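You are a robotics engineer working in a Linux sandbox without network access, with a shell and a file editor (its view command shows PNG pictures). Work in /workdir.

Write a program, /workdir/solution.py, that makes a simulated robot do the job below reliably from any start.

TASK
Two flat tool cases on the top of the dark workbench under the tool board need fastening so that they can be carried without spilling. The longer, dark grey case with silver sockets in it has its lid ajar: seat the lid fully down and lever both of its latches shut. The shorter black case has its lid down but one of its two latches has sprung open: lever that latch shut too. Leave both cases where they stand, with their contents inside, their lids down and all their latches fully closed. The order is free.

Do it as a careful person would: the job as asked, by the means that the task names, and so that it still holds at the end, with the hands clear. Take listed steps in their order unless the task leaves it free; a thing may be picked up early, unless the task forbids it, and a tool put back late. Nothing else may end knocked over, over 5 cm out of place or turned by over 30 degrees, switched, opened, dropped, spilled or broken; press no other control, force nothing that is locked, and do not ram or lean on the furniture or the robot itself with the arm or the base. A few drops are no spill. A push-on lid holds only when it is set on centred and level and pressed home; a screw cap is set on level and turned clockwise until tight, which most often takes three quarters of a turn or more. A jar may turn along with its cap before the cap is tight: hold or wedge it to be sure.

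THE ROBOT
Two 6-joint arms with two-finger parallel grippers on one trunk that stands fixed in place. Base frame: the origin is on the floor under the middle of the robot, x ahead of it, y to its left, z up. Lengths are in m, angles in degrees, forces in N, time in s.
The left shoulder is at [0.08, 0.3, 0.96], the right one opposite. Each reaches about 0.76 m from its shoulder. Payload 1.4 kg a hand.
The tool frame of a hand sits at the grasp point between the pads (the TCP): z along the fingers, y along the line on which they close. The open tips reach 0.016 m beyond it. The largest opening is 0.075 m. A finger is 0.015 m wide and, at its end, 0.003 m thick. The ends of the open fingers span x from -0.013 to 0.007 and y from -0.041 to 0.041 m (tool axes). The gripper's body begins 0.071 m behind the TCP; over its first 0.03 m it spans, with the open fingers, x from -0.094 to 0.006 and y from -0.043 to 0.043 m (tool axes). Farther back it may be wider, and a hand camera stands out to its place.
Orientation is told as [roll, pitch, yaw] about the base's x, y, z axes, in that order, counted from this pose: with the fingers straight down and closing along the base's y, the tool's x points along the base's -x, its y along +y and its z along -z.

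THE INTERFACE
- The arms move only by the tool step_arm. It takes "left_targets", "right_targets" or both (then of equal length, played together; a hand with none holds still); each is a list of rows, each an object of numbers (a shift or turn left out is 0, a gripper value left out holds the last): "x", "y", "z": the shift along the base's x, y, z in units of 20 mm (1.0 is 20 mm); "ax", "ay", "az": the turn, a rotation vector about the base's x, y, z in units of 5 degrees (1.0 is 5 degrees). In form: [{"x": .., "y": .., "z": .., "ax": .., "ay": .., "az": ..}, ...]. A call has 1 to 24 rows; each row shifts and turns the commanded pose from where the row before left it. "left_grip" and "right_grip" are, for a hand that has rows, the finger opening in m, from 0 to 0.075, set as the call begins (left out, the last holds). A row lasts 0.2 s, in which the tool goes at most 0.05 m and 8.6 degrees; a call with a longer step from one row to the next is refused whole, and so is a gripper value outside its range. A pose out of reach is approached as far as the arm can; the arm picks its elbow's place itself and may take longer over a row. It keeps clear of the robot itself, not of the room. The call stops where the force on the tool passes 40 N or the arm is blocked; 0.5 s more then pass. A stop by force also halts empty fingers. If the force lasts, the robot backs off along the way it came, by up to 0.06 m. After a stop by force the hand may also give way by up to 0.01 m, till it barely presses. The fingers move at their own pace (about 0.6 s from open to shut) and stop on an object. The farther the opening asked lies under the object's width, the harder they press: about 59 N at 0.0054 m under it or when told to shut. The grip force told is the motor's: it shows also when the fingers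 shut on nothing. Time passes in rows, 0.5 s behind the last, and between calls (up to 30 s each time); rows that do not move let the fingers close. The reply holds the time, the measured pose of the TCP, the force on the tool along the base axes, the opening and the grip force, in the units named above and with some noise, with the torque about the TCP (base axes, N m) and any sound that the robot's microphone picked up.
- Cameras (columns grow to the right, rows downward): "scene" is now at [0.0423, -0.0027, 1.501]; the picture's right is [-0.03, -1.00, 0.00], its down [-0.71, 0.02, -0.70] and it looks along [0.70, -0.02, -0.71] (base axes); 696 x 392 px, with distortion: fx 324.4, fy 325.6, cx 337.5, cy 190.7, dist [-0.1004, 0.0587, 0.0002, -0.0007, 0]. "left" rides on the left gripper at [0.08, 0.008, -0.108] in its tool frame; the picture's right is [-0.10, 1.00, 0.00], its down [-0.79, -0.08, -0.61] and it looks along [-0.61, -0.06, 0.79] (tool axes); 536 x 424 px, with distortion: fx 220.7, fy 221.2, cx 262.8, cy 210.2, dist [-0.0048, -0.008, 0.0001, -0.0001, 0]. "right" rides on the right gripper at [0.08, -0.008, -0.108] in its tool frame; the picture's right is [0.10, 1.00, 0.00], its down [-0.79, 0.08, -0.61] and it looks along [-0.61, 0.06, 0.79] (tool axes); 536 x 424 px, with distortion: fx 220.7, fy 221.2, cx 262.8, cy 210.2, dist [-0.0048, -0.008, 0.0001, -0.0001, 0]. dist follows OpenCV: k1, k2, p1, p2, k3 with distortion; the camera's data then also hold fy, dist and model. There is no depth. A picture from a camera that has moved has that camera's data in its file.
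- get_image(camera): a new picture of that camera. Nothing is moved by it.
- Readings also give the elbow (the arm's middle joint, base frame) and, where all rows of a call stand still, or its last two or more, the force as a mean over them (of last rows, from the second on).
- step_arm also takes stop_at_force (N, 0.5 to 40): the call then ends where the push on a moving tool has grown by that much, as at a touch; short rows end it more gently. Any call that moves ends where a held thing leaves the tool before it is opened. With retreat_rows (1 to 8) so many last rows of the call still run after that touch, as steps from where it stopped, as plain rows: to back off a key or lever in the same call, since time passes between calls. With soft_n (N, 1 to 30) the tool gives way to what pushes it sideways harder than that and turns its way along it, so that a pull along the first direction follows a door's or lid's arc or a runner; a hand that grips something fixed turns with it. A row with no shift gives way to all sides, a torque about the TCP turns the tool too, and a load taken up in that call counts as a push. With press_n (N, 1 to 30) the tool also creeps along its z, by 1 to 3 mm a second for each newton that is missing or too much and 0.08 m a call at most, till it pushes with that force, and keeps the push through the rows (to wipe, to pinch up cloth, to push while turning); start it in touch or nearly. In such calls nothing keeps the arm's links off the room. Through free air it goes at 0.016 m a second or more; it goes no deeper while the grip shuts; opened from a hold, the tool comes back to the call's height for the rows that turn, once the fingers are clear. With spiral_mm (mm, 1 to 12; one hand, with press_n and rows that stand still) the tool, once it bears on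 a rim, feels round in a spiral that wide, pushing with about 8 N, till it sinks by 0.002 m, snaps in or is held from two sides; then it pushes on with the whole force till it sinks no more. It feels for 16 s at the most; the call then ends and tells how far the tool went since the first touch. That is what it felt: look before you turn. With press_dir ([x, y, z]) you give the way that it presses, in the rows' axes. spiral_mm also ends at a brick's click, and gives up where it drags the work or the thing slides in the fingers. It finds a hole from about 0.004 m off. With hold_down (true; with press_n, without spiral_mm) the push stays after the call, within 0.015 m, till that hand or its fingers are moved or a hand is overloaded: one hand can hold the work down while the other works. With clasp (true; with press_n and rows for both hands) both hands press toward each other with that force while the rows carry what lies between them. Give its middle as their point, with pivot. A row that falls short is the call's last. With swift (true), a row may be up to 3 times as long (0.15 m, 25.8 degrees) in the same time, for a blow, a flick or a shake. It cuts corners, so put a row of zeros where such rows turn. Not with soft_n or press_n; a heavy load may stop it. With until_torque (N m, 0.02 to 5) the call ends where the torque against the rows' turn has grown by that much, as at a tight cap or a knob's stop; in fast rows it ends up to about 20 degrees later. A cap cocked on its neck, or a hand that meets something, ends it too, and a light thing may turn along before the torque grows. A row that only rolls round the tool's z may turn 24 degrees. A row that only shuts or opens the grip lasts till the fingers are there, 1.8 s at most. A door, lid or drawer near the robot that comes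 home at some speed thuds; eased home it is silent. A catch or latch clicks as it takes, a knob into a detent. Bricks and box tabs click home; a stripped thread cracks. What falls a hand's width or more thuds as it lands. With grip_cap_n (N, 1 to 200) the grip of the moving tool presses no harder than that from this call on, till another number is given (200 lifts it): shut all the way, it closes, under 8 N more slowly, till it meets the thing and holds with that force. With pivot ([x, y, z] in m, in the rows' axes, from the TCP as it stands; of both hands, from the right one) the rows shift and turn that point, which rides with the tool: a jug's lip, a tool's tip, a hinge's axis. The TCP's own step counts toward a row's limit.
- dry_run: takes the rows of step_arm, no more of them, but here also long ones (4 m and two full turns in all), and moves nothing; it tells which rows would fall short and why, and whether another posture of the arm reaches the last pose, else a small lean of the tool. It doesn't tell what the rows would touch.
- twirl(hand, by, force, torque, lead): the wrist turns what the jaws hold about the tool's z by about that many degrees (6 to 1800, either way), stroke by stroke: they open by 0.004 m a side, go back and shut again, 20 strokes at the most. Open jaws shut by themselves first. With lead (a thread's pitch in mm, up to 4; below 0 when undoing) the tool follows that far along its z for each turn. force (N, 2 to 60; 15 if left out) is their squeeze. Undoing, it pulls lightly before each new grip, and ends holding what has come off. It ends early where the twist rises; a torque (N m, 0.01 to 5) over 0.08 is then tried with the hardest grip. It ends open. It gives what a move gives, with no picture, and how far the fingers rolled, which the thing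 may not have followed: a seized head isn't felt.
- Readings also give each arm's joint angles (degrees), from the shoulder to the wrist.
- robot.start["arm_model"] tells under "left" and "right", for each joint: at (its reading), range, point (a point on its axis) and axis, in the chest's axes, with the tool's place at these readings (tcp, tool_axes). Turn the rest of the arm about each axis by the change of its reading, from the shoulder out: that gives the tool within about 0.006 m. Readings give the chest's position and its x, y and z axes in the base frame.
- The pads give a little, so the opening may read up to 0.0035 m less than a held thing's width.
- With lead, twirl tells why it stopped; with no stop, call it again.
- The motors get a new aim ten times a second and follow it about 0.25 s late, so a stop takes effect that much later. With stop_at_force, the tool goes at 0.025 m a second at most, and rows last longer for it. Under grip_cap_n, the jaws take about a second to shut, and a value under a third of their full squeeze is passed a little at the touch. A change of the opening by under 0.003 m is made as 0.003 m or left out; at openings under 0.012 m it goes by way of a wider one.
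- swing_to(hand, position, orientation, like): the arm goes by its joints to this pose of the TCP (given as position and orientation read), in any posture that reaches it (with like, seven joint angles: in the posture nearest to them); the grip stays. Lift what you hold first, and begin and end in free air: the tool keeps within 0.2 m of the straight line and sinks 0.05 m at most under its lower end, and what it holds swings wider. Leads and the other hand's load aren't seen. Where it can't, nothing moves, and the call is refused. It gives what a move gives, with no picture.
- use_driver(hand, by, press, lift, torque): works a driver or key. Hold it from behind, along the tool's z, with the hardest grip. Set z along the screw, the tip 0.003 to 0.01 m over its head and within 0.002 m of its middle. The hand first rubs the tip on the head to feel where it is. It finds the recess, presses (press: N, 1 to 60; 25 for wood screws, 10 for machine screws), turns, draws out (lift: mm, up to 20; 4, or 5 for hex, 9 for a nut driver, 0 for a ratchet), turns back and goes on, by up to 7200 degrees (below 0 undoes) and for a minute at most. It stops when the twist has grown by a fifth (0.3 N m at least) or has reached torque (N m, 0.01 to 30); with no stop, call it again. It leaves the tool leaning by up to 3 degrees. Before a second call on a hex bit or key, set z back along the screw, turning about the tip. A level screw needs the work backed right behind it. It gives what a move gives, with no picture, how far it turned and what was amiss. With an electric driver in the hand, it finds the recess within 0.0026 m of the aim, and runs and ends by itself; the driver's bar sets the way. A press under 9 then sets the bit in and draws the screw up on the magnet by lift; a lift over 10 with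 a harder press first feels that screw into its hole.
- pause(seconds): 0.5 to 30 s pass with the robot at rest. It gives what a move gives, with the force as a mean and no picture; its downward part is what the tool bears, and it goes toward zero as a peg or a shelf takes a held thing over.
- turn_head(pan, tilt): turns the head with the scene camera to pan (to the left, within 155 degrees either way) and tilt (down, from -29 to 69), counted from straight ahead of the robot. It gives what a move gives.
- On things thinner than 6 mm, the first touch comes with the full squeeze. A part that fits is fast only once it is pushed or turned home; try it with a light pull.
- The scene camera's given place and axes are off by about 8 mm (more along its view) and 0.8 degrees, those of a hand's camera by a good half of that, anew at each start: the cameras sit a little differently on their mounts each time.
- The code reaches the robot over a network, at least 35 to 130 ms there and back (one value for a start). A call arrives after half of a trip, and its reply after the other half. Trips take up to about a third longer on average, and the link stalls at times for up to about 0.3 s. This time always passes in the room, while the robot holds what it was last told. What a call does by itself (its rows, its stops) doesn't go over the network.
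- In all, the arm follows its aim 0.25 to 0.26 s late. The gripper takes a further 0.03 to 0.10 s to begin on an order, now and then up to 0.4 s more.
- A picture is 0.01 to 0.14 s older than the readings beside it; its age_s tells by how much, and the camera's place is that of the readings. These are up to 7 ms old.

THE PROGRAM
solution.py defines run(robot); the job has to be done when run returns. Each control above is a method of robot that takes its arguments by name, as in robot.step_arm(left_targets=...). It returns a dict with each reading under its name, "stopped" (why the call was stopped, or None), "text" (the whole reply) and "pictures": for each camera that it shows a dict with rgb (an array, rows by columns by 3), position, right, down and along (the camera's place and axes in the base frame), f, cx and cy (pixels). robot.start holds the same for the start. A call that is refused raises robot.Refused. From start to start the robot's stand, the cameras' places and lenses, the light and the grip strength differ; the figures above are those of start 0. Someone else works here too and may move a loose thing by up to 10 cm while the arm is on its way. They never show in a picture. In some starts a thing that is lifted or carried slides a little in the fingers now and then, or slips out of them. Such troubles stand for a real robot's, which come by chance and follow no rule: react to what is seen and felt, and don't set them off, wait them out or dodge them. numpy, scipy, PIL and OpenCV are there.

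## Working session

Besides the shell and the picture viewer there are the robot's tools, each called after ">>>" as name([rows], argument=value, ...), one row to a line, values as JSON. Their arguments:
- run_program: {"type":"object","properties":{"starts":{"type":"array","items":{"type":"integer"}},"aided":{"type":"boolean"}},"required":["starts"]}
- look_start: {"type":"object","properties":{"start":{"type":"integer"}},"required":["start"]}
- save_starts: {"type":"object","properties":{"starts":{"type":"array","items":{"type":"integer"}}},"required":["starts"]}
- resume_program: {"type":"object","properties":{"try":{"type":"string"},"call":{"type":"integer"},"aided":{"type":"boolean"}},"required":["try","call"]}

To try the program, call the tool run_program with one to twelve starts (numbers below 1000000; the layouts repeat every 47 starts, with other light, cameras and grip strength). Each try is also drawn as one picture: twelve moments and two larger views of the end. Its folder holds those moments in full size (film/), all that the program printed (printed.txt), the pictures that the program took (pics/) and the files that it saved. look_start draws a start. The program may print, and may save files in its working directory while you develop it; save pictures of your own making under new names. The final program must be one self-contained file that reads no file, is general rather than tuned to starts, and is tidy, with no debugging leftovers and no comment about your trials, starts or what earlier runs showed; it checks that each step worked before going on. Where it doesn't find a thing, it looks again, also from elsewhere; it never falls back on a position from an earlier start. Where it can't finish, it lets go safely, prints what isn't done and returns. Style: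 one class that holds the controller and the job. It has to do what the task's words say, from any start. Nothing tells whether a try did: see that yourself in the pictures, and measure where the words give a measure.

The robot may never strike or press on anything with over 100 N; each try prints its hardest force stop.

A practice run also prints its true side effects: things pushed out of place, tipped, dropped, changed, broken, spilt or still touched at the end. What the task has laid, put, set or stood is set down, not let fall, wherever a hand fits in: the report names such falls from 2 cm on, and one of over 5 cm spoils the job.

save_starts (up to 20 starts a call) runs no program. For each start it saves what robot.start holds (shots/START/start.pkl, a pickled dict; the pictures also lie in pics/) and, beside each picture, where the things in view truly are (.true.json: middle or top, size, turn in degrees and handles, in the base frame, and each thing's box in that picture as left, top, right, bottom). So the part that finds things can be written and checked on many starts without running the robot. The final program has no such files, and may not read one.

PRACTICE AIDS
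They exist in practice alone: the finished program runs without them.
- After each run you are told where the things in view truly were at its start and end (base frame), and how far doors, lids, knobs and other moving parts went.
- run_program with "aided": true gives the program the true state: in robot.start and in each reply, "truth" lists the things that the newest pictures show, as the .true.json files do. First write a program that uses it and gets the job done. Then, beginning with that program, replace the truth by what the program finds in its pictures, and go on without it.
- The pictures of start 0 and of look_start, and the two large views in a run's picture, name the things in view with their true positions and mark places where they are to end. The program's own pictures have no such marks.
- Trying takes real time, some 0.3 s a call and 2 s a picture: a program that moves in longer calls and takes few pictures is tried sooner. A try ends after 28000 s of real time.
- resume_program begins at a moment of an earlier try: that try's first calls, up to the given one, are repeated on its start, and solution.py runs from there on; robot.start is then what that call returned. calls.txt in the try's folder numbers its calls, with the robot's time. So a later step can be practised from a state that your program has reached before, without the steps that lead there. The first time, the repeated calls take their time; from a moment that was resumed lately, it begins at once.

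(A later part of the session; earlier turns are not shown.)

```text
truly, at the end (base frame, m): bit case left latch middle [0.64, -0.169, 1.105], turned to 0.0 degrees (shut 0.0, open 80.0); socket set case lid middle [0.698, -0.001, 1.115], turned to -0.0 degrees (shut 0.0, open 105.0); socket set case left latch middle [0.644, 0.094, 1.106], turned to 0.0 degrees (shut 0.0, open 80.0); socket set case right latch middle [0.646, -0.098, 1.106], turned to 0.0 degrees (shut 0.0, open 80.0); bit case right latch middle [0.621, -0.309, 1.105], turned to 0.0 degrees (shut 0.0, open 80.0); bit case middle [0.675, -0.245, 1.091], turned -98.0 degrees; bit case lid middle [0.677, -0.246, 1.116], turned to -0.0 degrees (shut 0.0, open 105.0); patch kit case right latch middle [0.768, 0.365, 1.1], turned to 0.0 degrees (shut 0.0, open 80.0); patch kit case left latch middle [0.758, 0.439, 1.1], turned to 0.0 degrees (shut 0.0, open 80.0); saddle bag middle [0.73, 0.529, 1.095], turned -80.0 degrees; patch kit case middle [0.802, 0.407, 1.087], turned -82.0 degrees; patch kit case lid middle [0.804, 0.408, 1.107], turned to -0.0 degrees (shut 0.0, open 105.0)
truly, parts that move: bit case left latch turns from 0 (shut) to 80 (open) degrees: 80 at the start, 0 to 80 on the way, 0 at the end; socket set case lid turns from 0 (shut) to 105 (open) degrees: 29.7 at the start, -0 to 29.7 on the way, -0 at the end; socket set case left latch turns from 0 (shut) to 80 (open) degrees: 80 at the start, -0 to 80 on the way, 0 at the end; socket set case right latch turns from 0 (shut) to 80 (open) degrees: 80 at the start, -0 to 80 on the way, 0 at the end; bit case right latch turns from 0 (shut) to 80 (open) degrees: 0 at the start, 0 to 0 on the way, 0 at the end; bit case lid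 turns from 0 (shut) to 105 (open) degrees: -0 at the start, -0 to -0 on the way, -0 at the end; patch kit case right latch turns from 0 (shut) to 80 (open) degrees: 0 at the start, 0 to 0 on the way, 0 at the end; patch kit case left latch turns from 0 (shut) to 80 (open) degrees: 0 at the start, 0 to 0 on the way, 0 at the end

start 104: the program ran to its end; ended at 261 s after 159 calls; force stops 0; side effects: none; picture: runs/042_start104/film.png
truly, at the start (base frame, m): bit case left latch middle [0.564, -0.13, 1.087], turned to 80.0 degrees (shut 0.0, open 80.0); socket set case lid middle [0.646, 0.05, 1.136], turned to 29.7 degrees (shut 0.0, open 105.0); socket set case left latch middle [0.57, 0.146, 1.087], turned to 80.0 degrees (shut 0.0, open 80.0); socket set case right latch middle [0.57, -0.046, 1.087], turned to 80.0 degrees (shut 0.0, open 80.0); bit case right latch middle [0.576, -0.27, 1.105], turned to 0.0 degrees (shut 0.0, open 80.0); bit case middle [0.622, -0.2, 1.091], turned -90.0 degrees; quarter-inch socket middle [0.614, 0.155, 1.092], turned -90.0 degrees; bit case lid middle [0.623, -0.2, 1.116], turned to -0.0 degrees (shut 0.0, open 105.0); quarter-inch socket middle [0.614, 0.125, 1.092], turned -90.0 degrees; quarter-inch socket middle [0.614, 0.095, 1.092], turned -90.0 degrees; quarter-inch socket middle [0.614, 0.065, 1.092], turned -90.0 degrees; glove tub middle [0.7, 0.207, 0.665], turned -90.0 degrees; socket set case middle [0.632, 0.05, 1.089], turned -90.0 degrees; quarter-inch socket middle [0.614, 0.035, 1.092], turned -90.0 degrees; patch kit case right latch middle [0.718, 0.415, 1.1], turned to 0.0 degrees (shut 0.0, open 80.0); pannier bag middle [0.78, 0.387, 0.764], turned -90.0 degrees
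truly, at the end (base frame, m): bit case left latch middle [0.592, -0.124, 1.105], turned to 0.0 degrees (shut 0.0, open 80.0); socket set case lid middle [0.648, 0.05, 1.115], turned to -0.0 degrees (shut 0.0, open 105.0); socket set case left latch middle [0.596, 0.147, 1.106], turned to 0.0 degrees (shut 0.0, open 80.0); socket set case right latch middle [0.594, -0.045, 1.106], turned to 0.0 degrees (shut 0.0, open 80.0); bit case right latch middle [0.581, -0.264, 1.105], turned to 0.0 degrees (shut 0.0, open 80.0); bit case middle [0.631, -0.198, 1.091], turned -95.0 degrees; bit case lid middle [0.633, -0.198, 1.117], turned to -0.0 degrees (shut 0.0, open 105.0); patch kit case right latch middle [0.718, 0.415, 1.1], turned to 0.0 degrees (shut 0.0, open 80.0); patch kit case left latch middle [0.708, 0.489, 1.1], turned to 0.0 degrees (shut 0.0, open 80.0); socket set case middle [0.645, 0.05, 1.089], turned -91.0 degrees; saddle bag middle [0.68, 0.579, 1.095], turned -80.0 degrees; patch kit case middle [0.752, 0.457, 1.087], turned -82.0 degrees; bench mat middle [0.76, -0.443, 1.076], turned -89.0 degrees; patch kit case lid middle [0.754, 0.458, 1.107], turned to -0.0 degrees (shut 0.0, open 105.0)
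truly, parts that move: bit case left latch turns from 0 (shut) to 80 (open) degrees: 80 at the start, 0 to 80 on the way, 0 at the end; socket set case lid turns from 0 (shut) to 105 (open) degrees: 29.7 at the start, -0 to 29.7 on the way, -0 at the end; socket set case left latch turns from 0 (shut) to 80 (open) degrees: 80 at the start, -0 to 80 on the way, 0 at the end; socket set case right latch turns from 0 (shut) to 80 (open) degrees: 80 at the start, 0 to 80 on the way, 0 at the end; bit case right latch turns from 0 (shut) to 80 (open) degrees: 0 at the start, 0 to 0 on the way, 0 at the end; bit case lid turns from 0 (shut) to 105 (open) degrees: -0 at the start, -0 to -0 on the way, -0 at the end; patch kit case right latch turns from 0 (shut) to 80 (open) degrees: 0 at the start, 0 to 0 on the way, 0 at the end; patch kit case left latch turns from 0 (shut) to 80 (open) degrees: 0 at the start, 0 to 0 on the way, 0 at the end

start 105: the program ran to its end; ended at 258 s after 160 calls; force stops 0; side effects: none; picture: runs/042_start105/film.png
truly, at the start (base frame, m): bit case left latch middle [0.614, -0.08, 1.087], turned to 80.0 degrees (shut 0.0, open 80.0); socket set case lid middle [0.696, 0.1, 1.136], turned to 29.7 degrees (shut 0.0, open 105.0); socket set case left latch middle [0.62, 0.196, 1.087], turned to 80.0 degrees (shut 0.0, open 80.0); socket set case right latch middle [0.62, 0.004, 1.087], turned to 80.0 degrees (shut 0.0, open 80.0); bit case right latch middle [0.626, -0.22, 1.105], turned to 0.0 degrees (shut 0.0, open 80.0); quarter-inch socket middle [0.664, 0.205, 1.092], turned -90.0 degrees; quarter-inch socket middle [0.664, 0.175, 1.092], turned -90.0 degrees; quarter-inch socket middle [0.664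, 0.145, 1.092], turned -90.0 degrees; bit case middle [0.672, -0.15, 1.091], turned -90.0 degrees; quarter-inch socket middle [0.664, 0.115, 1.092], turned -90.0 degrees; bit case lid middle [0.673, -0.15, 1.116], turned to -0.0 degrees (shut 0.0, open 105.0); quarter-inch socket middle [0.664, 0.085, 1.092], turned -90.0 degrees; socket set case middle [0.682, 0.1, 1.089], turned -90.0 degrees; quarter-inch socket middle [0.664, 0.055, 1.092], turned -90.0 degrees; glove tub middle [0.75, 0.257, 0.665], turned -90.0 degrees
truly, at the end (base frame, m): bit case left latch middle [0.635, -0.075, 1.105], turned to 0.0 degrees (shut 0.0, open 80.0); socket set case lid middle [0.694, 0.103, 1.115], turned to -0.0 degrees (shut 0.0, open 105.0); socket set case left latch middle [0.641, 0.198, 1.106], turned to 0.0 degrees (shut 0.0, open 80.0); socket set case right latch middle [0.643, 0.006, 1.106], turned to 0.0 degrees (shut 0.0, open 80.0); bit case right latch middle [0.627, -0.215, 1.105], turned to 0.0 degrees (shut 0.0, open 80.0); bit case middle [0.676, -0.148, 1.091], turned -93.0 degrees; bit case lid middle [0.678, -0.148, 1.116], turned to -0.0 degrees (shut 0.0, open 105.0); socket set case middle [0.691, 0.103, 1.089], turned -89.0 degrees; patch kit case right latch middle [0.768, 0.465, 1.1], turned to 0.0 degrees (shut 0.0, open 80.0); bench mat middle [0.81, -0.393, 1.076], turned -89.0 degrees; patch kit case left latch middle [0.758, 0.539, 1.1], turned to 0.0 degrees (shut 0.0, open 80.0)
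truly, parts that move: bit case left latch turns from 0 (shut) to 80 (open) degrees: 80 at the start, -0 to 80 on the way, 0 at the end; socket set case lid turns from 0 (shut) to 105 (open) degrees: 29.7 at the start, -0 to 29.7 on the way, -0 at the end; socket set case left latch turns from 0 (shut) to 80 (open) degrees: 80 at the start, -0 to 80 on the way, 0 at the end; socket set case right latch turns from 0 (shut) to 80 (open) degrees: 80 at the start, 0 to 80 on the way, 0 at the end; bit case right latch turns from 0 (shut) to 80 (open) degrees: 0 at the start, 0 to 0 on the way, 0 at the end; bit case lid turns from 0 (shut) to 105 (open) degrees: -0 at the start, -0 to -0 on the way, -0 at the end; patch kit case right latch turns from 0 (shut) to 80 (open) degrees: 0 at the start, 0 to 0 on the way, 0 at the end; patch kit case left latch turns from 0 (shut) to 80 (open) degrees: 0 at the start, 0 to 0 on the way, 0 at the end

start 106: the program ran to its end; ended at 265 s after 159 calls; force stops 0; side effects: none; picture: runs/042_start106/film.png
truly, at the start (base frame, m): bit case left latch middle [0.664, -0.13, 1.087], turned to 80.0 degrees (shut 0.0, open 80.0); socket set case lid middle [0.746, 0.05, 1.136], turned to 29.7 degrees (shut 0.0, open 105.0); socket set case left latch middle [0.67, 0.146, 1.087], turned to 80.0 degrees (shut 0.0, open 80.0); socket set case right latch middle [0.67, -0.046, 1.087], turned to 80.0 degrees (shut 0.0, open 80.0); bit case right latch middle [0.676, -0.27, 1.105], turned to 0.0 degrees (shut 0.0, open 80.0); bit case middle [0.722, -0.2, 1.091], turned -90.0 degrees; quarter-inch socket middle [0.714, 0.155, 1.092], turned -90.0 degrees; bit case lid middle [0.723, -0.2, 1.116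], turned to -0.0 degrees (shut 0.0, open 105.0); quarter-inch socket middle [0.714, 0.125, 1.092], turned -90.0 degrees; quarter-inch socket middle [0.714, 0.095, 1.092], turned -90.0 degrees; quarter-inch socket middle [0.714, 0.065, 1.092], turned -90.0 degrees
truly, at the end (base frame, m): bit case left latch middle [0.693, -0.122, 1.105], turned to 0.0 degrees (shut 0.0, open 80.0); socket set case lid middle [0.746, 0.05, 1.115], turned to -0.0 degrees (shut 0.0, open 105.0); socket set case left latch middle [0.695, 0.147, 1.106], turned to 0.0 degrees (shut 0.0, open 80.0); socket set case right latch middle [0.692, -0.045, 1.106], turned to 0.0 degrees (shut 0.0, open 80.0); bit case right latch middle [0.677, -0.262, 1.105], turned to 0.0 degrees (shut 0.0, open 80.0); bit case middle [0.73, -0.197, 1.091], turned -96.0 degrees; bit case lid middle [0.732, -0.197, 1.117], turned to -0.0 degrees (shut 0.0, open 105.0); patch kit case right latch middle [0.818, 0.415, 1.1], turned to 0.0 degrees (shut 0.0, open 80.0)
truly, parts that move: bit case left latch turns from 0 (shut) to 80 (open) degrees: 80 at the start, 0 to 80 on the way, 0 at the end; socket set case lid turns from 0 (shut) to 105 (open) degrees: 29.7 at the start, -0 to 29.7 on the way, -0 at the end; socket set case left latch turns from 0 (shut) to 80 (open) degrees: 80 at the start, -0 to 80 on the way, 0 at the end; socket set case right latch turns from 0 (shut) to 80 (open) degrees: 80 at the start, -0 to 80 on the way, 0 at the end; bit case right latch turns from 0 (shut) to 80 (open) degrees: 0 at the start, 0 to 0 on the way, 0 at the end; bit case lid turns from 0 (shut) to 105 (open) degrees: -0 at the start, -0 to -0 on the way, -0 at the end; patch kit case right latch turns from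 0 (shut) to 80 (open) degrees: 0 at the start, 0 to 0 on the way, 0 at the end; patch kit case lid turns from 0 (shut) to 105 (open) degrees: -0 at the start, -0 to -0 on the way, -0 at the end

start 107: the program ran to its end; ended at 267 s after 163 calls; force stops 0; side effects: none; picture: runs/042_start107/film.png
truly, at the start (base frame, m): bit case left latch middle [0.614, -0.13, 1.087], turned to 80.0 degrees (shut 0.0, open 80.0); socket set case lid middle [0.696, 0.05, 1.136], turned to 29.7 degrees (shut 0.0, open 105.0); socket set case left latch middle [0.62, 0.146, 1.087], turned to 80.0 degrees (shut 0.0, open 80.0); socket set case right latch middle [0.62, -0.046, 1.087], turned to 80.0 degrees (shut 0.0, open 80.0); bit case right latch middle [0.626, -0.27, 1.105], turned to 0.0 degrees (shut 0.0, open 80.0); bit case middle [0.672, -0.2, 1.091], turned -90.0 degrees; quarter-inch socket middle [0.664, 0.155, 1.092], turned -90.0 degrees; bit case lid middle [0.673, -0.2, 1.116], turned to -0.0 degrees (shut 0.0, open 105.0); quarter-inch socket middle [0.664, 0.125, 1.092], turned -90.0 degrees; quarter-inch socket middle [0.664, 0.095, 1.092], turned -90.0 degrees; quarter-inch socket middle [0.664, 0.065, 1.092], turned -90.0 degrees; glove tub middle [0.75, 0.207, 0.665], turned -90.0 degrees; quarter-inch socket middle [0.664, 0.035, 1.092], turned -90.0 degrees; socket set case middle [0.682, 0.05, 1.089], turned -90.0 degrees; patch kit case right latch middle [0.768, 0.415, 1.1], turned to 0.0 degrees (shut 0.0, open 80.0); quarter-inch socket middle [0.664, 0.005, 1.092], turned -90.0 degrees
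truly, at the end (base frame, m): bit case left latch middle [0.636, -0.126, 1.105], turned to 0.0 degrees (shut 0.0, open 80.0); socket set case lid middle [0.696, 0.05, 1.115], turned to -0.0 degrees (shut 0.0, open 105.0); socket set case left latch middle [0.645, 0.146, 1.106], turned to 0.0 degrees (shut 0.0, open 80.0); socket set case right latch middle [0.643, -0.046, 1.106], turned to 0.0 degrees (shut 0.0, open 80.0); bit case right latch middle [0.628, -0.266, 1.105], turned to 0.0 degrees (shut 0.0, open 80.0); bit case middle [0.678, -0.199, 1.091], turned -93.0 degrees; bit case lid middle [0.679, -0.199, 1.116], turned to -0.0 degrees (shut 0.0, open 105.0); patch kit case right latch middle [0.768, 0.415, 1.1], turned to 0.0 degrees (shut 0.0, open 80.0); patch kit case left latch middle [0.758, 0.489, 1.1], turned to 0.0 degrees (shut 0.0, open 80.0); socket set case middle [0.694, 0.05, 1.089], turned -91.0 degrees; saddle bag middle [0.73, 0.579, 1.095], turned -80.0 degrees; bench mat middle [0.81, -0.443, 1.076], turned -89.0 degrees; patch kit case middle [0.802, 0.457, 1.087], turned -82.0 degrees; patch kit case lid middle [0.804, 0.458, 1.107], turned to -0.0 degrees (shut 0.0, open 105.0)
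truly, parts that move: bit case left latch turns from 0 (shut) to 80 (open) degrees: 80 at the start, -0 to 80 on the way, 0 at the end; socket set case lid turns from 0 (shut) to 105 (open) degrees: 29.7 at the start, -0 to 29.7 on the way, -0 at the end; socket set case left latch turns from 0 (shut) to 80 (open) degrees: 80 at the start, 0 to 80 on the way, 0 at the end; socket set case right latch turns from 0 (shut) to 80 (open) degrees: 80 at the start, 0 to 80 on the way, 0 at the end; bit case right latch turns from 0 (shut) to 80 (open) degrees: 0 at the start, 0 to 0 on the way, 0 at the end; bit case lid turns from 0 (shut) to 105 (open) degrees: -0 at the start, -0 to -0 on the way, -0 at the end; patch kit case right latch turns from 0 (shut) to 80 (open) degrees: 0 at the start, 0 to 0 on the way, 0 at the end; patch kit case left latch turns from 0 (shut) to 80 (open) degrees: 0 at the start, 0 to 0 on the way, 0 at the end

start 108: the program ran to its end; ended at 260 s after 156 calls; force stops 0; side effects: none; picture: runs/042_start108/film.png
truly, at the start (base frame, m): bit case left latch middle [0.614, -0.18, 1.087], turned to 80.0 degrees (shut 0.0, open 80.0); socket set case lid middle [0.696, 0.0, 1.136], turned to 29.7 degrees (shut 0.0, open 105.0); socket set case left latch middle [0.62, 0.096, 1.087], turned to 80.0 degrees (shut 0.0, open 80.0); socket set case right latch middle [0.62, -0.096, 1.087], turned to 80.0 degrees (shut 0.0, open 80.0); bit case right latch middle [0.626, -0.32, 1.105], turned to 0.0 degrees (shut 0.0, open 80.0); bit case middle [0.672, -0.25, 1.091], turned -90.0 degrees; bit case lid middle [0.673, -0.25, 1.116], turned to -0.0 degrees (shut 0.0, open 105.0); quarter-inch socket middle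 [0.664, 0.105, 1.092], turned -90.0 degrees; quarter-inch socket middle [0.664, 0.075, 1.092], turned -90.0 degrees; quarter-inch socket middle [0.664, 0.045, 1.092], turned -90.0 degrees; quarter-inch socket middle [0.664, -0.045, 1.092], turned -90.0 degrees; patch kit case right latch middle [0.768, 0.365, 1.1], turned to 0.0 degrees (shut 0.0, open 80.0); boxed brake pads middle [0.735, 0.487, 0.681], turned -91.0 degrees; glove tub middle [0.75, 0.157, 0.665], turned -90.0 degrees; quarter-inch socket middle [0.664, 0.015, 1.092], turned -90.0 degrees; patch kit case left latch middle [0.758, 0.439, 1.1], turned to 0.0 degrees (shut 0.0, open 80.0)
truly, at the end (base frame, m): bit case left latch middle [0.637, -0.177, 1.105], turned to 0.0 degrees (shut 0.0, open 80.0); socket set case lid middle [0.697, 0.001, 1.115], turned to -0.0 degrees (shut 0.0, open 105.0); socket set case left latch middle [0.643, 0.096, 1.106], turned to 0.0 degrees (shut 0.0, open 80.0); socket set case right latch middle [0.646, -0.096, 1.106], turned to 0.0 degrees (shut 0.0, open 80.0); bit case right latch middle [0.629, -0.317, 1.105], turned to 0.0 degrees (shut 0.0, open 80.0); bit case middle [0.678, -0.249, 1.091], turned -93.0 degrees; bit case lid middle [0.679, -0.249, 1.116], turned to -0.0 degrees (shut 0.0, open 105.0); quarter-inch socket middle [0.674, 0.106, 1.092], turned -89.0 degrees; patch kit case right latch middle [0.768, 0.365, 1.1], turned to 0.0 degrees (shut 0.0, open 80.0); patch kit case left latch middle [0.758, 0.439, 1.1], turned to 0.0 degrees (shut 0.0, open 80.0); saddle bag middle [0.73, 0.529, 1.095], turned -80.0 degrees; patch kit case middle [0.802, 0.407, 1.087], turned -82.0 degrees; patch kit case lid middle [0.804, 0.408, 1.107], turned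 to -0.0 degrees (shut 0.0, open 105.0)
truly, parts that move: bit case left latch turns from 0 (shut) to 80 (open) degrees: 80 at the start, -0 to 80 on the way, 0 at the end; socket set case lid turns from 0 (shut) to 105 (open) degrees: 29.7 at the start, -0 to 29.7 on the way, -0 at the end; socket set case left latch turns from 0 (shut) to 80 (open) degrees: 80 at the start, -0 to 80 on the way, 0 at the end; socket set case right latch turns from 0 (shut) to 80 (open) degrees: 80 at the start, 0 to 80 on the way, 0 at the end; bit case right latch turns from 0 (shut) to 80 (open) degrees: 0 at the start, 0 to 0 on the way, 0 at the end; bit case lid turns from 0 (shut) to 105 (open) degrees: -0 at the start, -0 to -0 on the way, -0 at the end; patch kit case right latch turns from 0 (shut) to 80 (open) degrees: 0 at the start, 0 to 0 on the way, 0 at the end; patch kit case left latch turns from 0 (shut) to 80 (open) degrees: 0 at the start, 0 to 0 on the way, 0 at the end

start 109: the program ran to its end; ended at 297 s after 175 calls; force stops 0; side effects: none; picture: runs/042_start109/film.png
truly, at the start (base frame, m): bit case left latch middle [0.564, -0.13, 1.087], turned to 80.0 degrees (shut 0.0, open 80.0); socket set case lid middle [0.646, 0.05, 1.136], turned to 29.7 degrees (shut 0.0, open 105.0); socket set case left latch middle [0.57, 0.146, 1.087], turned to 80.0 degrees (shut 0.0, open 80.0); socket set case right latch middle [0.57, -0.046, 1.087], turned to 80.0 degrees (shut 0.0, open 80.0); bit case right latch middle [0.576, -0.27, 1.105], turned to 0.0 degrees (shut 0.0, open 80.0); bit case middle [0.622, -0.2, 1.091], turned -90.0 degrees; quarter-inch socket middle [0.614, 0.155, 1.092], turned -90.0 degrees;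 bit case lid middle [0.623, -0.2, 1.116], turned to -0.0 degrees (shut 0.0, open 105.0); quarter-inch socket middle [0.614, 0.125, 1.092], turned -90.0 degrees; quarter-inch socket middle [0.614, 0.095, 1.092], turned -90.0 degrees; quarter-inch socket middle [0.614, 0.065, 1.092], turned -90.0 degrees; glove tub middle [0.7, 0.207, 0.665], turned -90.0 degrees; socket set case middle [0.632, 0.05, 1.089], turned -90.0 degrees; patch kit case right latch middle [0.718, 0.415, 1.1], turned to 0.0 degrees (shut 0.0, open 80.0); quarter-inch socket middle [0.614, 0.035, 1.092], turned -90.0 degrees; pannier bag middle [0.78, 0.387, 0.764], turned -90.0 degrees
truly, at the end (base frame, m): bit case left latch middle [0.583, -0.126, 1.105], turned to 0.0 degrees (shut 0.0, open 80.0); socket set case lid middle [0.648, 0.047, 1.115], turned to -0.0 degrees (shut 0.0, open 105.0); socket set case left latch middle [0.599, 0.145, 1.106], turned to 0.0 degrees (shut 0.0, open 80.0); socket set case right latch middle [0.593, -0.048, 1.106], turned to 0.0 degrees (shut 0.0, open 80.0); bit case right latch middle [0.576, -0.267, 1.105], turned to 0.0 degrees (shut 0.0, open 80.0); bit case middle [0.625, -0.199, 1.091], turned -93.0 degrees; bit case lid middle [0.627, -0.199, 1.116], turned to -0.0 degrees (shut 0.0, open 105.0); patch kit case right latch middle [0.718, 0.415, 1.1], turned to 0.0 degrees (shut 0.0, open 80.0); patch kit case left latch middle [0.708, 0.489, 1.1], turned to 0.0 degrees (shut 0.0, open 80.0); socket set case middle [0.646, 0.047, 1.089], turned -92.0 degrees; saddle bag middle [0.68, 0.579, 1.095], turned -80.0 degrees; bench mat middle [0.76, -0.443, 1.076], turned -89.0 degrees; patch kit case middle [0.752, 0.457, 1.087], turned -82.0 degrees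; patch kit case lid middle [0.754, 0.458, 1.107], turned to -0.0 degrees (shut 0.0, open 105.0)
truly, parts that move: bit case left latch turns from 0 (shut) to 80 (open) degrees: 80 at the start, 0 to 80 on the way, 0 at the end; socket set case lid turns from 0 (shut) to 105 (open) degrees: 29.7 at the start, -0 to 29.7 on the way, -0 at the end; socket set case left latch turns from 0 (shut) to 80 (open) degrees: 80 at the start, -0 to 80 on the way, 0 at the end; socket set case right latch turns from 0 (shut) to 80 (open) degrees: 80 at the start, 0 to 80 on the way, 0 at the end; bit case right latch turns from 0 (shut) to 80 (open) degrees: 0 at the start, 0 to 0 on the way, 0 at the end; bit case lid turns from 0 (shut) to 105 (open) degrees: -0 at the start, -0 to -0 on the way, -0 at the end; patch kit case right latch turns from 0 (shut) to 80 (open) degrees: 0 at the start, 0 to 0 on the way, 0 at the end; patch kit case left latch turns from 0 (shut) to 80 (open) degrees: 0 at the start, 0 to 0 on the way, 0 at the end
socket case: the right hand does not see it clearly

start 110: the program ran to its end; ended at 270 s after 161 calls; force stops 0; side effects: none; picture: runs/042_start110/film.png
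truly, at the start (base frame, m): bit case left latch middle [0.614, -0.08, 1.087], turned to 80.0 degrees (shut 0.0, open 80.0); socket set case lid middle [0.696, 0.1, 1.136], turned to 29.7 degrees (shut 0.0, open 105.0); socket set case left latch middle [0.62, 0.196, 1.087], turned to 80.0 degrees (shut 0.0, open 80.0); socket set case right latch middle [0.62, 0.004, 1.087], turned to 80.0 degrees (shut 0.0, open 80.0); bit case right latch middle [0.626, -0.22, 1.105], turned to 0.0 degrees (shut 0.0, open 80.0); quarter-inch socket middle [0.664, 0.205, 1.092], turned -90.0 degrees; quarter-inch socket middle [0.664, 0.175, 1.092], turned -90.0 degrees; quarter-inch socket middle [0.664, 0.145, 1.092], turned -90.0 degrees; bit case middle [0.672, -0.15, 1.091], turned -90.0 degrees; quarter-inch socket middle [0.664, 0.115, 1.092], turned -90.0 degrees; bit case lid middle [0.673, -0.15, 1.116], turned to -0.0 degrees (shut 0.0, open 105.0); quarter-inch socket middle [0.664, 0.085, 1.092], turned -90.0 degrees; socket set case middle [0.682, 0.1, 1.089], turned -90.0 degrees; quarter-inch socket middle [0.664, 0.055, 1.092], turned -90.0 degrees; glove tub middle [0.75, 0.257, 0.665], turned -90.0 degrees
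truly, at the end (base frame, m): bit case left latch middle [0.642, -0.07, 1.105], turned to 0.0 degrees (shut 0.0, open 80.0); socket set case lid middle [0.695, 0.102, 1.115], turned to -0.0 degrees (shut 0.0, open 105.0); socket set case left latch middle [0.643, 0.198, 1.106], turned to 0.0 degrees (shut 0.0, open 80.0); socket set case right latch middle [0.643, 0.006, 1.106], turned to 0.0 degrees (shut 0.0, open 80.0); bit case right latch middle [0.623, -0.209, 1.105], turned to 0.0 degrees (shut 0.0, open 80.0); bit case middle [0.678, -0.146, 1.091], turned -98.0 degrees; bit case lid middle [0.679, -0.146, 1.116], turned to 0.1 degrees (shut 0.0, open 105.0); socket set case middle [0.693, 0.102, 1.089], turned -90.0 degrees; patch kit case right latch middle [0.768, 0.465, 1.1], turned to 0.0 degrees (shut 0.0, open 80.0); patch kit case left latch middle [0.758, 0.539, 1.1], turned to 0.0 degrees (shut 0.0, open 80.0); bench mat middle [0.81, -0.393, 1.076], turned -89.0 degrees
truly, parts that move: bit case left latch turns from 0 (shut) to 80 (open) degrees: 80 at the start, 0 to 80 on the way, 0 at the end; socket set case lid turns from 0 (shut) to 105 (open) degrees: 29.7 at the start, -0 to 29.7 on the way, -0 at the end; socket set case left latch turns from 0 (shut) to 80 (open) degrees: 80 at the start, -0 to 80 on the way, 0 at the end; socket set case right latch turns from 0 (shut) to 80 (open) degrees: 80 at the start, -0 to 80 on the way, 0 at the end; bit case right latch turns from 0 (shut) to 80 (open) degrees: 0 at the start, 0 to 0 on the way, 0 at the end; bit case lid turns from 0 (shut) to 105 (open) degrees: -0 at the start, -0 to 0.1 on the way, 0.1 at the end; patch kit case right latch turns from 0 (shut) to 80 (open) degrees: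 0 at the start, 0 to 0 on the way, 0 at the end; patch kit case left latch turns from 0 (shut) to 80 (open) degrees: 0 at the start, 0 to 0 on the way, 0 at the end

start 111: the program ran to its end; ended at 270 s after 166 calls; force stops 0; side effects: none; picture: runs/042_start111/film.png
truly, at the start (base frame, m): bit case left latch middle [0.664, -0.13, 1.087], turned to 80.0 degrees (shut 0.0, open 80.0); socket set case lid middle [0.746, 0.05, 1.136], turned to 29.7 degrees (shut 0.0, open 105.0); socket set case left latch middle [0.67, 0.146, 1.087], turned to 80.0 degrees (shut 0.0, open 80.0); socket set case right latch middle [0.67, -0.046, 1.087], turned to 80.0 degrees (shut 0.0, open 80.0); bit case right latch middle [0.676, -0.27, 1.105], turned to 0.0 degrees (shut 0.0, open 80.0); bit case middle [0.722, -0.2, 1.091], turned -90.0 degrees; quarter-inch socket middle [0.714, 0.155, 1.092], turned -90.0 degrees; bit case lid middle [0.723, -0.2, 1.116], turned to -0.0 degrees (shut 0.0, open 105.0); quarter-inch socket middle [0.714, 0.125, 1.092], turned -90.0 degrees; quarter-inch socket middle [0.714, 0.095, 1.092], turned -90.0 degrees; quarter-inch socket middle [0.714, 0.065, 1.092], turned -90.0 degrees
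truly, at the end (base frame, m): bit case left latch middle [0.693, -0.124, 1.105], turned to 0.0 degrees (shut 0.0, open 80.0); socket set case lid middle [0.745, 0.05, 1.115], turned to -0.0 degrees (shut 0.0, open 105.0); socket set case left latch middle [0.695, 0.148, 1.106], turned to 0.0 degrees (shut 0.0, open 80.0); socket set case right latch middle [0.69, -0.045, 1.106], turned to 0.0 degrees (shut 0.0, open 80.0); bit case right latch middle [0.681, -0.264, 1.105], turned to 0.0 degrees (shut 0.0, open 80.0); bit case middle [0.732, -0.198, 1.091], turned -95.0 degrees; bit case lid middle [0.733, -0.198, 1.117], turned to 0.0 degrees (shut 0.0, open 105.0)
truly, parts that move: bit case left latch turns from 0 (shut) to 80 (open) degrees: 80 at the start, -0 to 80 on the way, 0 at the end; socket set case lid turns from 0 (shut) to 105 (open) degrees: 29.7 at the start, -0 to 29.7 on the way, -0 at the end; socket set case left latch turns from 0 (shut) to 80 (open) degrees: 80 at the start, -0 to 80 on the way, 0 at the end; socket set case right latch turns from 0 (shut) to 80 (open) degrees: 80 at the start, -0 to 80 on the way, 0 at the end; bit case right latch turns from 0 (shut) to 80 (open) degrees: 0 at the start, 0 to 0 on the way, 0 at the end; bit case lid turns from 0 (shut) to 105 (open) degrees: -0 at the start, -0 to -0 on the way, 0 at the end; patch kit case right latch turns from 0 (shut) to 80 (open) degrees: 0 at the start, 0 to 0 on the way, 0 at the end; patch kit case lid turns from 0 (shut) to 105 (open) degrees: -0 at the start, -0 to -0 on the way, -0 at the end
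```

```bash
cd /workdir; for d in runs/042_start*; do echo "== $d: $(cat $d/printed.txt | tr '\n' '|')"; done; ls runs/042_start109 runs/042_start109/film; md5sum solution.py
```

```text
== runs/042_start100: 
== runs/042_start101: 
== runs/042_start102: 
== runs/042_start103: 
== runs/042_start104: 
== runs/042_start105: 
== runs/042_start106: 
== runs/042_start107: 
== runs/042_start108: 
== runs/042_start109: socket case: the right hand does not see it clearly|
== runs/042_start110: 
== runs/042_start111: 
runs/042_start109:
calls.txt
film
film.png
pics
printed.txt
solution.py

runs/042_start109/film:
00_0s.png
01_10s.png
02_39s.png
03_65s.png
04_88s.png
05_104s.png
06_131s.png
07_149s.png
08_190s.png
09_223s.png
10_258s.png
11_297s.png
c8ad693e59aa341d4af9810c00d4e4f8  solution.py
```

View /workdir/runs/042_start109/film.png

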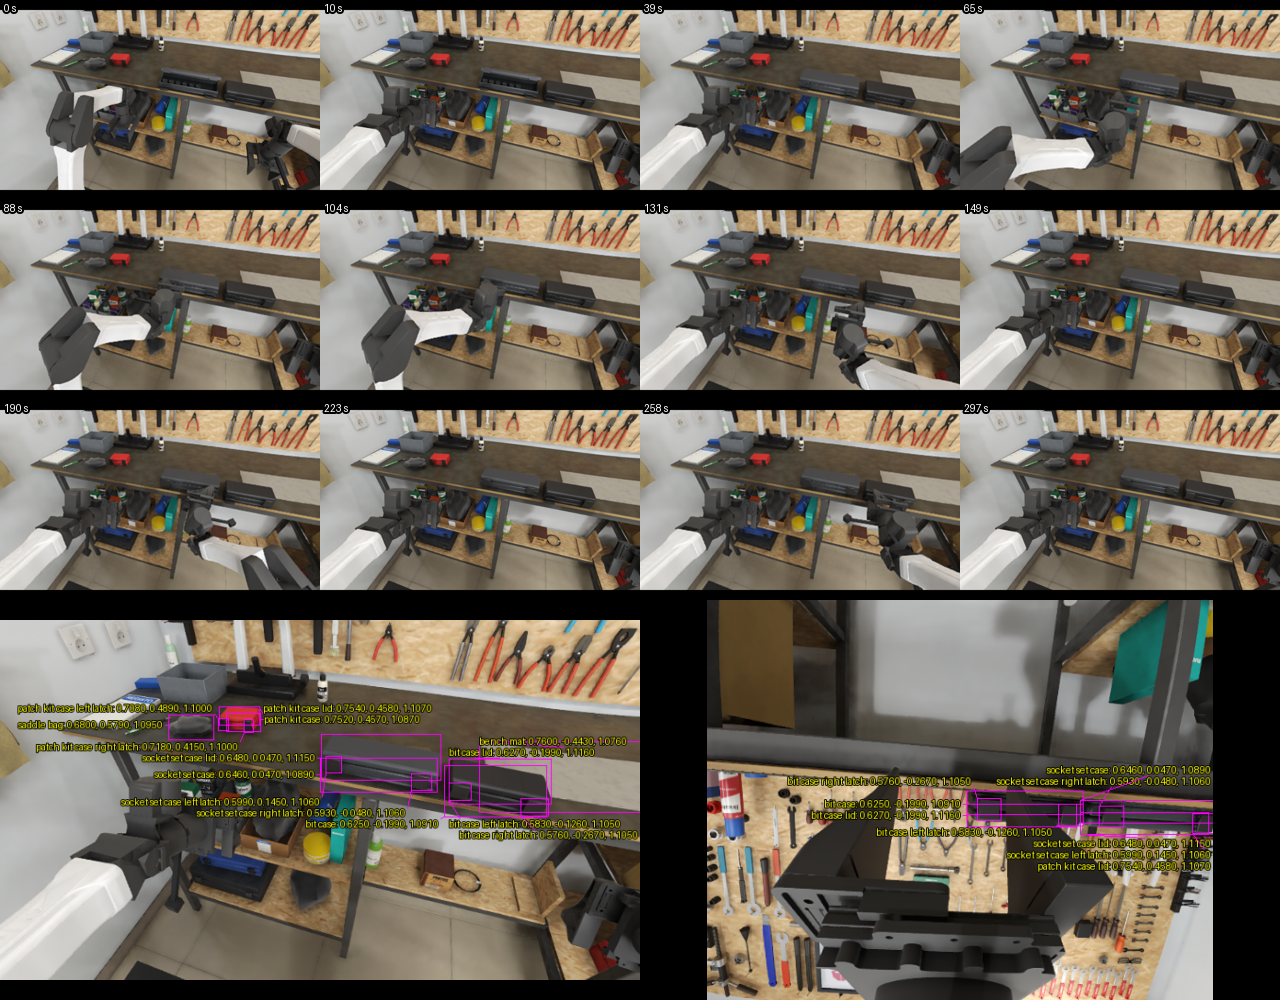

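>>> run_program(starts=[2017,3518,4799,6230,7771,9042,15303,28464,50905,123456,400007,987658], aided=false)

```text
start 2017: the program ran to its end; ended at 275 s after 163 calls; force stops 0; side effects: none; picture: runs/043_start2017/film.png
truly, at the start (base frame, m): bit case left latch middle [0.614, -0.13, 1.087], turned to 80.0 degrees (shut 0.0, open 80.0); socket set case lid middle [0.696, 0.05, 1.136], turned to 29.7 degrees (shut 0.0, open 105.0); socket set case left latch middle [0.62, 0.146, 1.087], turned to 80.0 degrees (shut 0.0, open 80.0); socket set case right latch middle [0.62, -0.046, 1.087], turned to 80.0 degrees (shut 0.0, open 80.0); bit case right latch middle [0.626, -0.27, 1.105], turned to 0.0 degrees (shut 0.0, open 80.0); bit case middle [0.672, -0.2, 1.091], turned -90.0 degrees; quarter-inch socket middle [0.664, 0.155, 1.092], turned -90.0 degrees; bit case lid middle [0.673, -0.2, 1.116], turned to -0.0 degrees (shut 0.0, open 105.0); quarter-inch socket middle [0.664, 0.125, 1.092], turned -90.0 degrees; quarter-inch socket middle [0.664, 0.095, 1.092], turned -90.0 degrees; quarter-inch socket middle [0.664, 0.065, 1.092], turned -90.0 degrees; glove tub middle [0.75, 0.207, 0.665], turned -90.0 degrees; quarter-inch socket middle [0.664, 0.035, 1.092], turned -90.0 degrees; socket set case middle [0.682, 0.05, 1.089], turned -90.0 degrees; patch kit case right latch middle [0.768, 0.415, 1.1], turned to 0.0 degrees (shut 0.0, open 80.0); quarter-inch socket middle [0.664, 0.005, 1.092], turned -90.0 degrees
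truly, at the end (base frame, m): bit case left latch middle [0.642, -0.119, 1.105], turned to 0.0 degrees (shut 0.0, open 80.0); socket set case lid middle [0.695, 0.048, 1.115], turned to 0.1 degrees (shut 0.0, open 105.0); socket set case left latch middle [0.647, 0.147, 1.106], turned to 0.0 degrees (shut 0.0, open 80.0); socket set case right latch middle [0.639, -0.046, 1.106], turned to 0.0 degrees (shut 0.0, open 80.0); bit case right latch middle [0.622, -0.259, 1.105], turned to 0.0 degrees (shut 0.0, open 80.0); bit case middle [0.677, -0.196, 1.091], turned -98.0 degrees; bit case lid middle [0.678, -0.196, 1.116], turned to -0.0 degrees (shut 0.0, open 105.0); patch kit case right latch middle [0.768, 0.415, 1.1], turned to 0.0 degrees (shut 0.0, open 80.0); patch kit case left latch middle [0.758, 0.489, 1.1], turned to 0.0 degrees (shut 0.0, open 80.0); socket set case middle [0.693, 0.049, 1.089], turned -92.0 degrees; saddle bag middle [0.73, 0.579, 1.095], turned -80.0 degrees; bench mat middle [0.81, -0.443, 1.076], turned -89.0 degrees; patch kit case middle [0.802, 0.457, 1.087], turned -82.0 degrees; patch kit case lid middle [0.804, 0.458, 1.107], turned to -0.0 degrees (shut 0.0, open 105.0)
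truly, parts that move: bit case left latch turns from 0 (shut) to 80 (open) degrees: 80 at the start, 0 to 80 on the way, 0 at the end; socket set case lid turns from 0 (shut) to 105 (open) degrees: 29.7 at the start, -0 to 29.7 on the way, 0.1 at the end; socket set case left latch turns from 0 (shut) to 80 (open) degrees: 80 at the start, -0 to 80 on the way, 0 at the end; socket set case right latch turns from 0 (shut) to 80 (open) degrees: 80 at the start, 0 to 80 on the way, 0 at the end; bit case right latch turns from 0 (shut) to 80 (open) degrees: 0 at the start, 0 to 0 on the way, 0 at the end; bit case lid turns from 0 (shut) to 105 (open) degrees: -0 at the start, -0 to -0 on the way, -0 at the end; patch kit case right latch turns from 0 (shut) to 80 (open) degrees: 0 at the start, 0 to 0 on the way, 0 at the end; patch kit case left latch turns from 0 (shut) to 80 (open) degrees: 0 at the start, 0 to 0 on the way, 0 at the end

start 3518: the program ran to its end; ended at 264 s after 165 calls; force stops 0; side effects: none; picture: runs/043_start3518/film.png
truly, at the start (base frame, m): bit case left latch middle [0.614, -0.18, 1.087], turned to 80.0 degrees (shut 0.0, open 80.0); socket set case lid middle [0.696, 0.0, 1.136], turned to 29.7 degrees (shut 0.0, open 105.0); socket set case left latch middle [0.62, 0.096, 1.087], turned to 80.0 degrees (shut 0.0, open 80.0); socket set case right latch middle [0.62, -0.096, 1.087], turned to 80.0 degrees (shut 0.0, open 80.0); bit case right latch middle [0.626, -0.32, 1.105], turned to 0.0 degrees (shut 0.0, open 80.0); bit case middle [0.672, -0.25, 1.091], turned -90.0 degrees; bit case lid middle [0.673, -0.25, 1.116], turned to -0.0 degrees (shut 0.0, open 105.0); quarter-inch socket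 middle [0.664, 0.105, 1.092], turned -90.0 degrees; quarter-inch socket middle [0.664, 0.075, 1.092], turned -90.0 degrees; quarter-inch socket middle [0.664, -0.045, 1.092], turned -90.0 degrees; quarter-inch socket middle [0.664, 0.045, 1.092], turned -90.0 degrees; patch kit case right latch middle [0.768, 0.365, 1.1], turned to 0.0 degrees (shut 0.0, open 80.0); boxed brake pads middle [0.735, 0.487, 0.681], turned -91.0 degrees; glove tub middle [0.75, 0.157, 0.665], turned -90.0 degrees; quarter-inch socket middle [0.664, -0.015, 1.092], turned -90.0 degrees; quarter-inch socket middle [0.664, 0.015, 1.092], turned -90.0 degrees
truly, at the end (base frame, m): bit case left latch middle [0.637, -0.176, 1.105], turned to 0.0 degrees (shut 0.0, open 80.0); socket set case lid middle [0.693, 0.001, 1.115], turned to -0.0 degrees (shut 0.0, open 105.0); socket set case left latch middle [0.64, 0.097, 1.106], turned to 0.0 degrees (shut 0.0, open 80.0); socket set case right latch middle [0.641, -0.096, 1.106], turned to 0.0 degrees (shut 0.0, open 80.0); bit case right latch middle [0.631, -0.317, 1.105], turned to 0.0 degrees (shut 0.0, open 80.0); bit case middle [0.679, -0.249, 1.091], turned -93.0 degrees; bit case lid middle [0.68, -0.249, 1.116], turned to -0.0 degrees (shut 0.0, open 105.0); patch kit case right latch middle [0.768, 0.365, 1.1], turned to 0.0 degrees (shut 0.0, open 80.0); patch kit case left latch middle [0.758, 0.439, 1.1], turned to 0.0 degrees (shut 0.0, open 80.0); saddle bag middle [0.73, 0.529, 1.095], turned -80.0 degrees; patch kit case middle [0.802, 0.407, 1.087], turned -82.0 degrees; patch kit case lid middle [0.804, 0.408, 1.107], turned to -0.0 degrees (shut 0.0, open 105.0)
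truly, parts that move: bit case left latch turns from 0 (shut) to 80 (open) degrees: 80 at the start, 0 to 80 on the way, 0 at the end; socket set case lid turns from 0 (shut) to 105 (open) degrees: 29.7 at the start, -0 to 29.7 on the way, -0 at the end; socket set case left latch turns from 0 (shut) to 80 (open) degrees: 80 at the start, -0 to 80 on the way, 0 at the end; socket set case right latch turns from 0 (shut) to 80 (open) degrees: 80 at the start, 0 to 80 on the way, 0 at the end; bit case right latch turns from 0 (shut) to 80 (open) degrees: 0 at the start, 0 to 0 on the way, 0 at the end; bit case lid turns from 0 (shut) to 105 (open) degrees: -0 at the start, -0 to -0 on the way, -0 at the end; patch kit case right latch turns from 0 (shut) to 80 (open) degrees: 0 at the start, 0 to 0 on the way, 0 at the end; patch kit case left latch turns from 0 (shut) to 80 (open) degrees: 0 at the start, 0 to 0 on the way, 0 at the end

start 4799: the program ran to its end; ended at 294 s after 186 calls; force stops 0; side effects: none; picture: runs/043_start4799/film.png
truly, at the start (base frame, m): bit case left latch middle [0.564, -0.13, 1.087], turned to 80.0 degrees (shut 0.0, open 80.0); socket set case lid middle [0.646, 0.05, 1.136], turned to 29.7 degrees (shut 0.0, open 105.0); socket set case left latch middle [0.57, 0.146, 1.087], turned to 80.0 degrees (shut 0.0, open 80.0); socket set case right latch middle [0.57, -0.046, 1.087], turned to 80.0 degrees (shut 0.0, open 80.0); bit case right latch middle [0.576, -0.27, 1.105], turned to 0.0 degrees (shut 0.0, open 80.0); bit case middle [0.622, -0.2, 1.091], turned -90.0 degrees; quarter-inch socket middle [0.614, 0.155, 1.092], turned -90.0 degrees; bit case lid middle [0.623, -0.2, 1.116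], turned to -0.0 degrees (shut 0.0, open 105.0); quarter-inch socket middle [0.614, 0.125, 1.092], turned -90.0 degrees; quarter-inch socket middle [0.614, 0.095, 1.092], turned -90.0 degrees; quarter-inch socket middle [0.614, 0.065, 1.092], turned -90.0 degrees; glove tub middle [0.7, 0.207, 0.665], turned -90.0 degrees; socket set case middle [0.632, 0.05, 1.089], turned -90.0 degrees; quarter-inch socket middle [0.614, 0.035, 1.092], turned -90.0 degrees; patch kit case right latch middle [0.718, 0.415, 1.1], turned to 0.0 degrees (shut 0.0, open 80.0); pannier bag middle [0.78, 0.387, 0.764], turned -90.0 degrees
truly, at the end (base frame, m): bit case left latch middle [0.595, -0.121, 1.105], turned to 0.0 degrees (shut 0.0, open 80.0); socket set case lid middle [0.641, 0.051, 1.115], turned to 0.0 degrees (shut 0.0, open 105.0); socket set case left latch middle [0.59, 0.148, 1.106], turned to 0.0 degrees (shut 0.0, open 80.0); socket set case right latch middle [0.588, -0.044, 1.106], turned to 0.0 degrees (shut 0.0, open 80.0); bit case right latch middle [0.579, -0.261, 1.105], turned to 0.0 degrees (shut 0.0, open 80.0); bit case middle [0.632, -0.196, 1.091], turned -96.0 degrees; bit case lid middle [0.633, -0.196, 1.117], turned to -0.0 degrees (shut 0.0, open 105.0); patch kit case right latch middle [0.718, 0.415, 1.1], turned to 0.0 degrees (shut 0.0, open 80.0); patch kit case left latch middle [0.708, 0.489, 1.1], turned to 0.0 degrees (shut 0.0, open 80.0); socket set case middle [0.638, 0.051, 1.089], turned -91.0 degrees; saddle bag middle [0.68, 0.579, 1.095], turned -80.0 degrees; bench mat middle [0.76, -0.443, 1.076], turned -89.0 degrees; patch kit case middle [0.752, 0.457, 1.087], turned -82.0 degrees; patch kit case lid middle [0.754,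 0.458, 1.107], turned to -0.0 degrees (shut 0.0, open 105.0)
truly, parts that move: bit case left latch turns from 0 (shut) to 80 (open) degrees: 80 at the start, -0 to 80 on the way, 0 at the end; socket set case lid turns from 0 (shut) to 105 (open) degrees: 29.7 at the start, -0 to 29.7 on the way, 0 at the end; socket set case left latch turns from 0 (shut) to 80 (open) degrees: 80 at the start, 0 to 80 on the way, 0 at the end; socket set case right latch turns from 0 (shut) to 80 (open) degrees: 80 at the start, 0 to 80 on the way, 0 at the end; bit case right latch turns from 0 (shut) to 80 (open) degrees: 0 at the start, 0 to 0 on the way, 0 at the end; bit case lid turns from 0 (shut) to 105 (open) degrees: -0 at the start, -0 to -0 on the way, -0 at the end; patch kit case right latch turns from 0 (shut) to 80 (open) degrees: 0 at the start, 0 to 0 on the way, 0 at the end; patch kit case left latch turns from 0 (shut) to 80 (open) degrees: 0 at the start, 0 to 0 on the way, 0 at the end

start 6230: the program ran to its end; ended at 272 s after 160 calls; force stops 0; side effects: none; picture: runs/043_start6230/film.png
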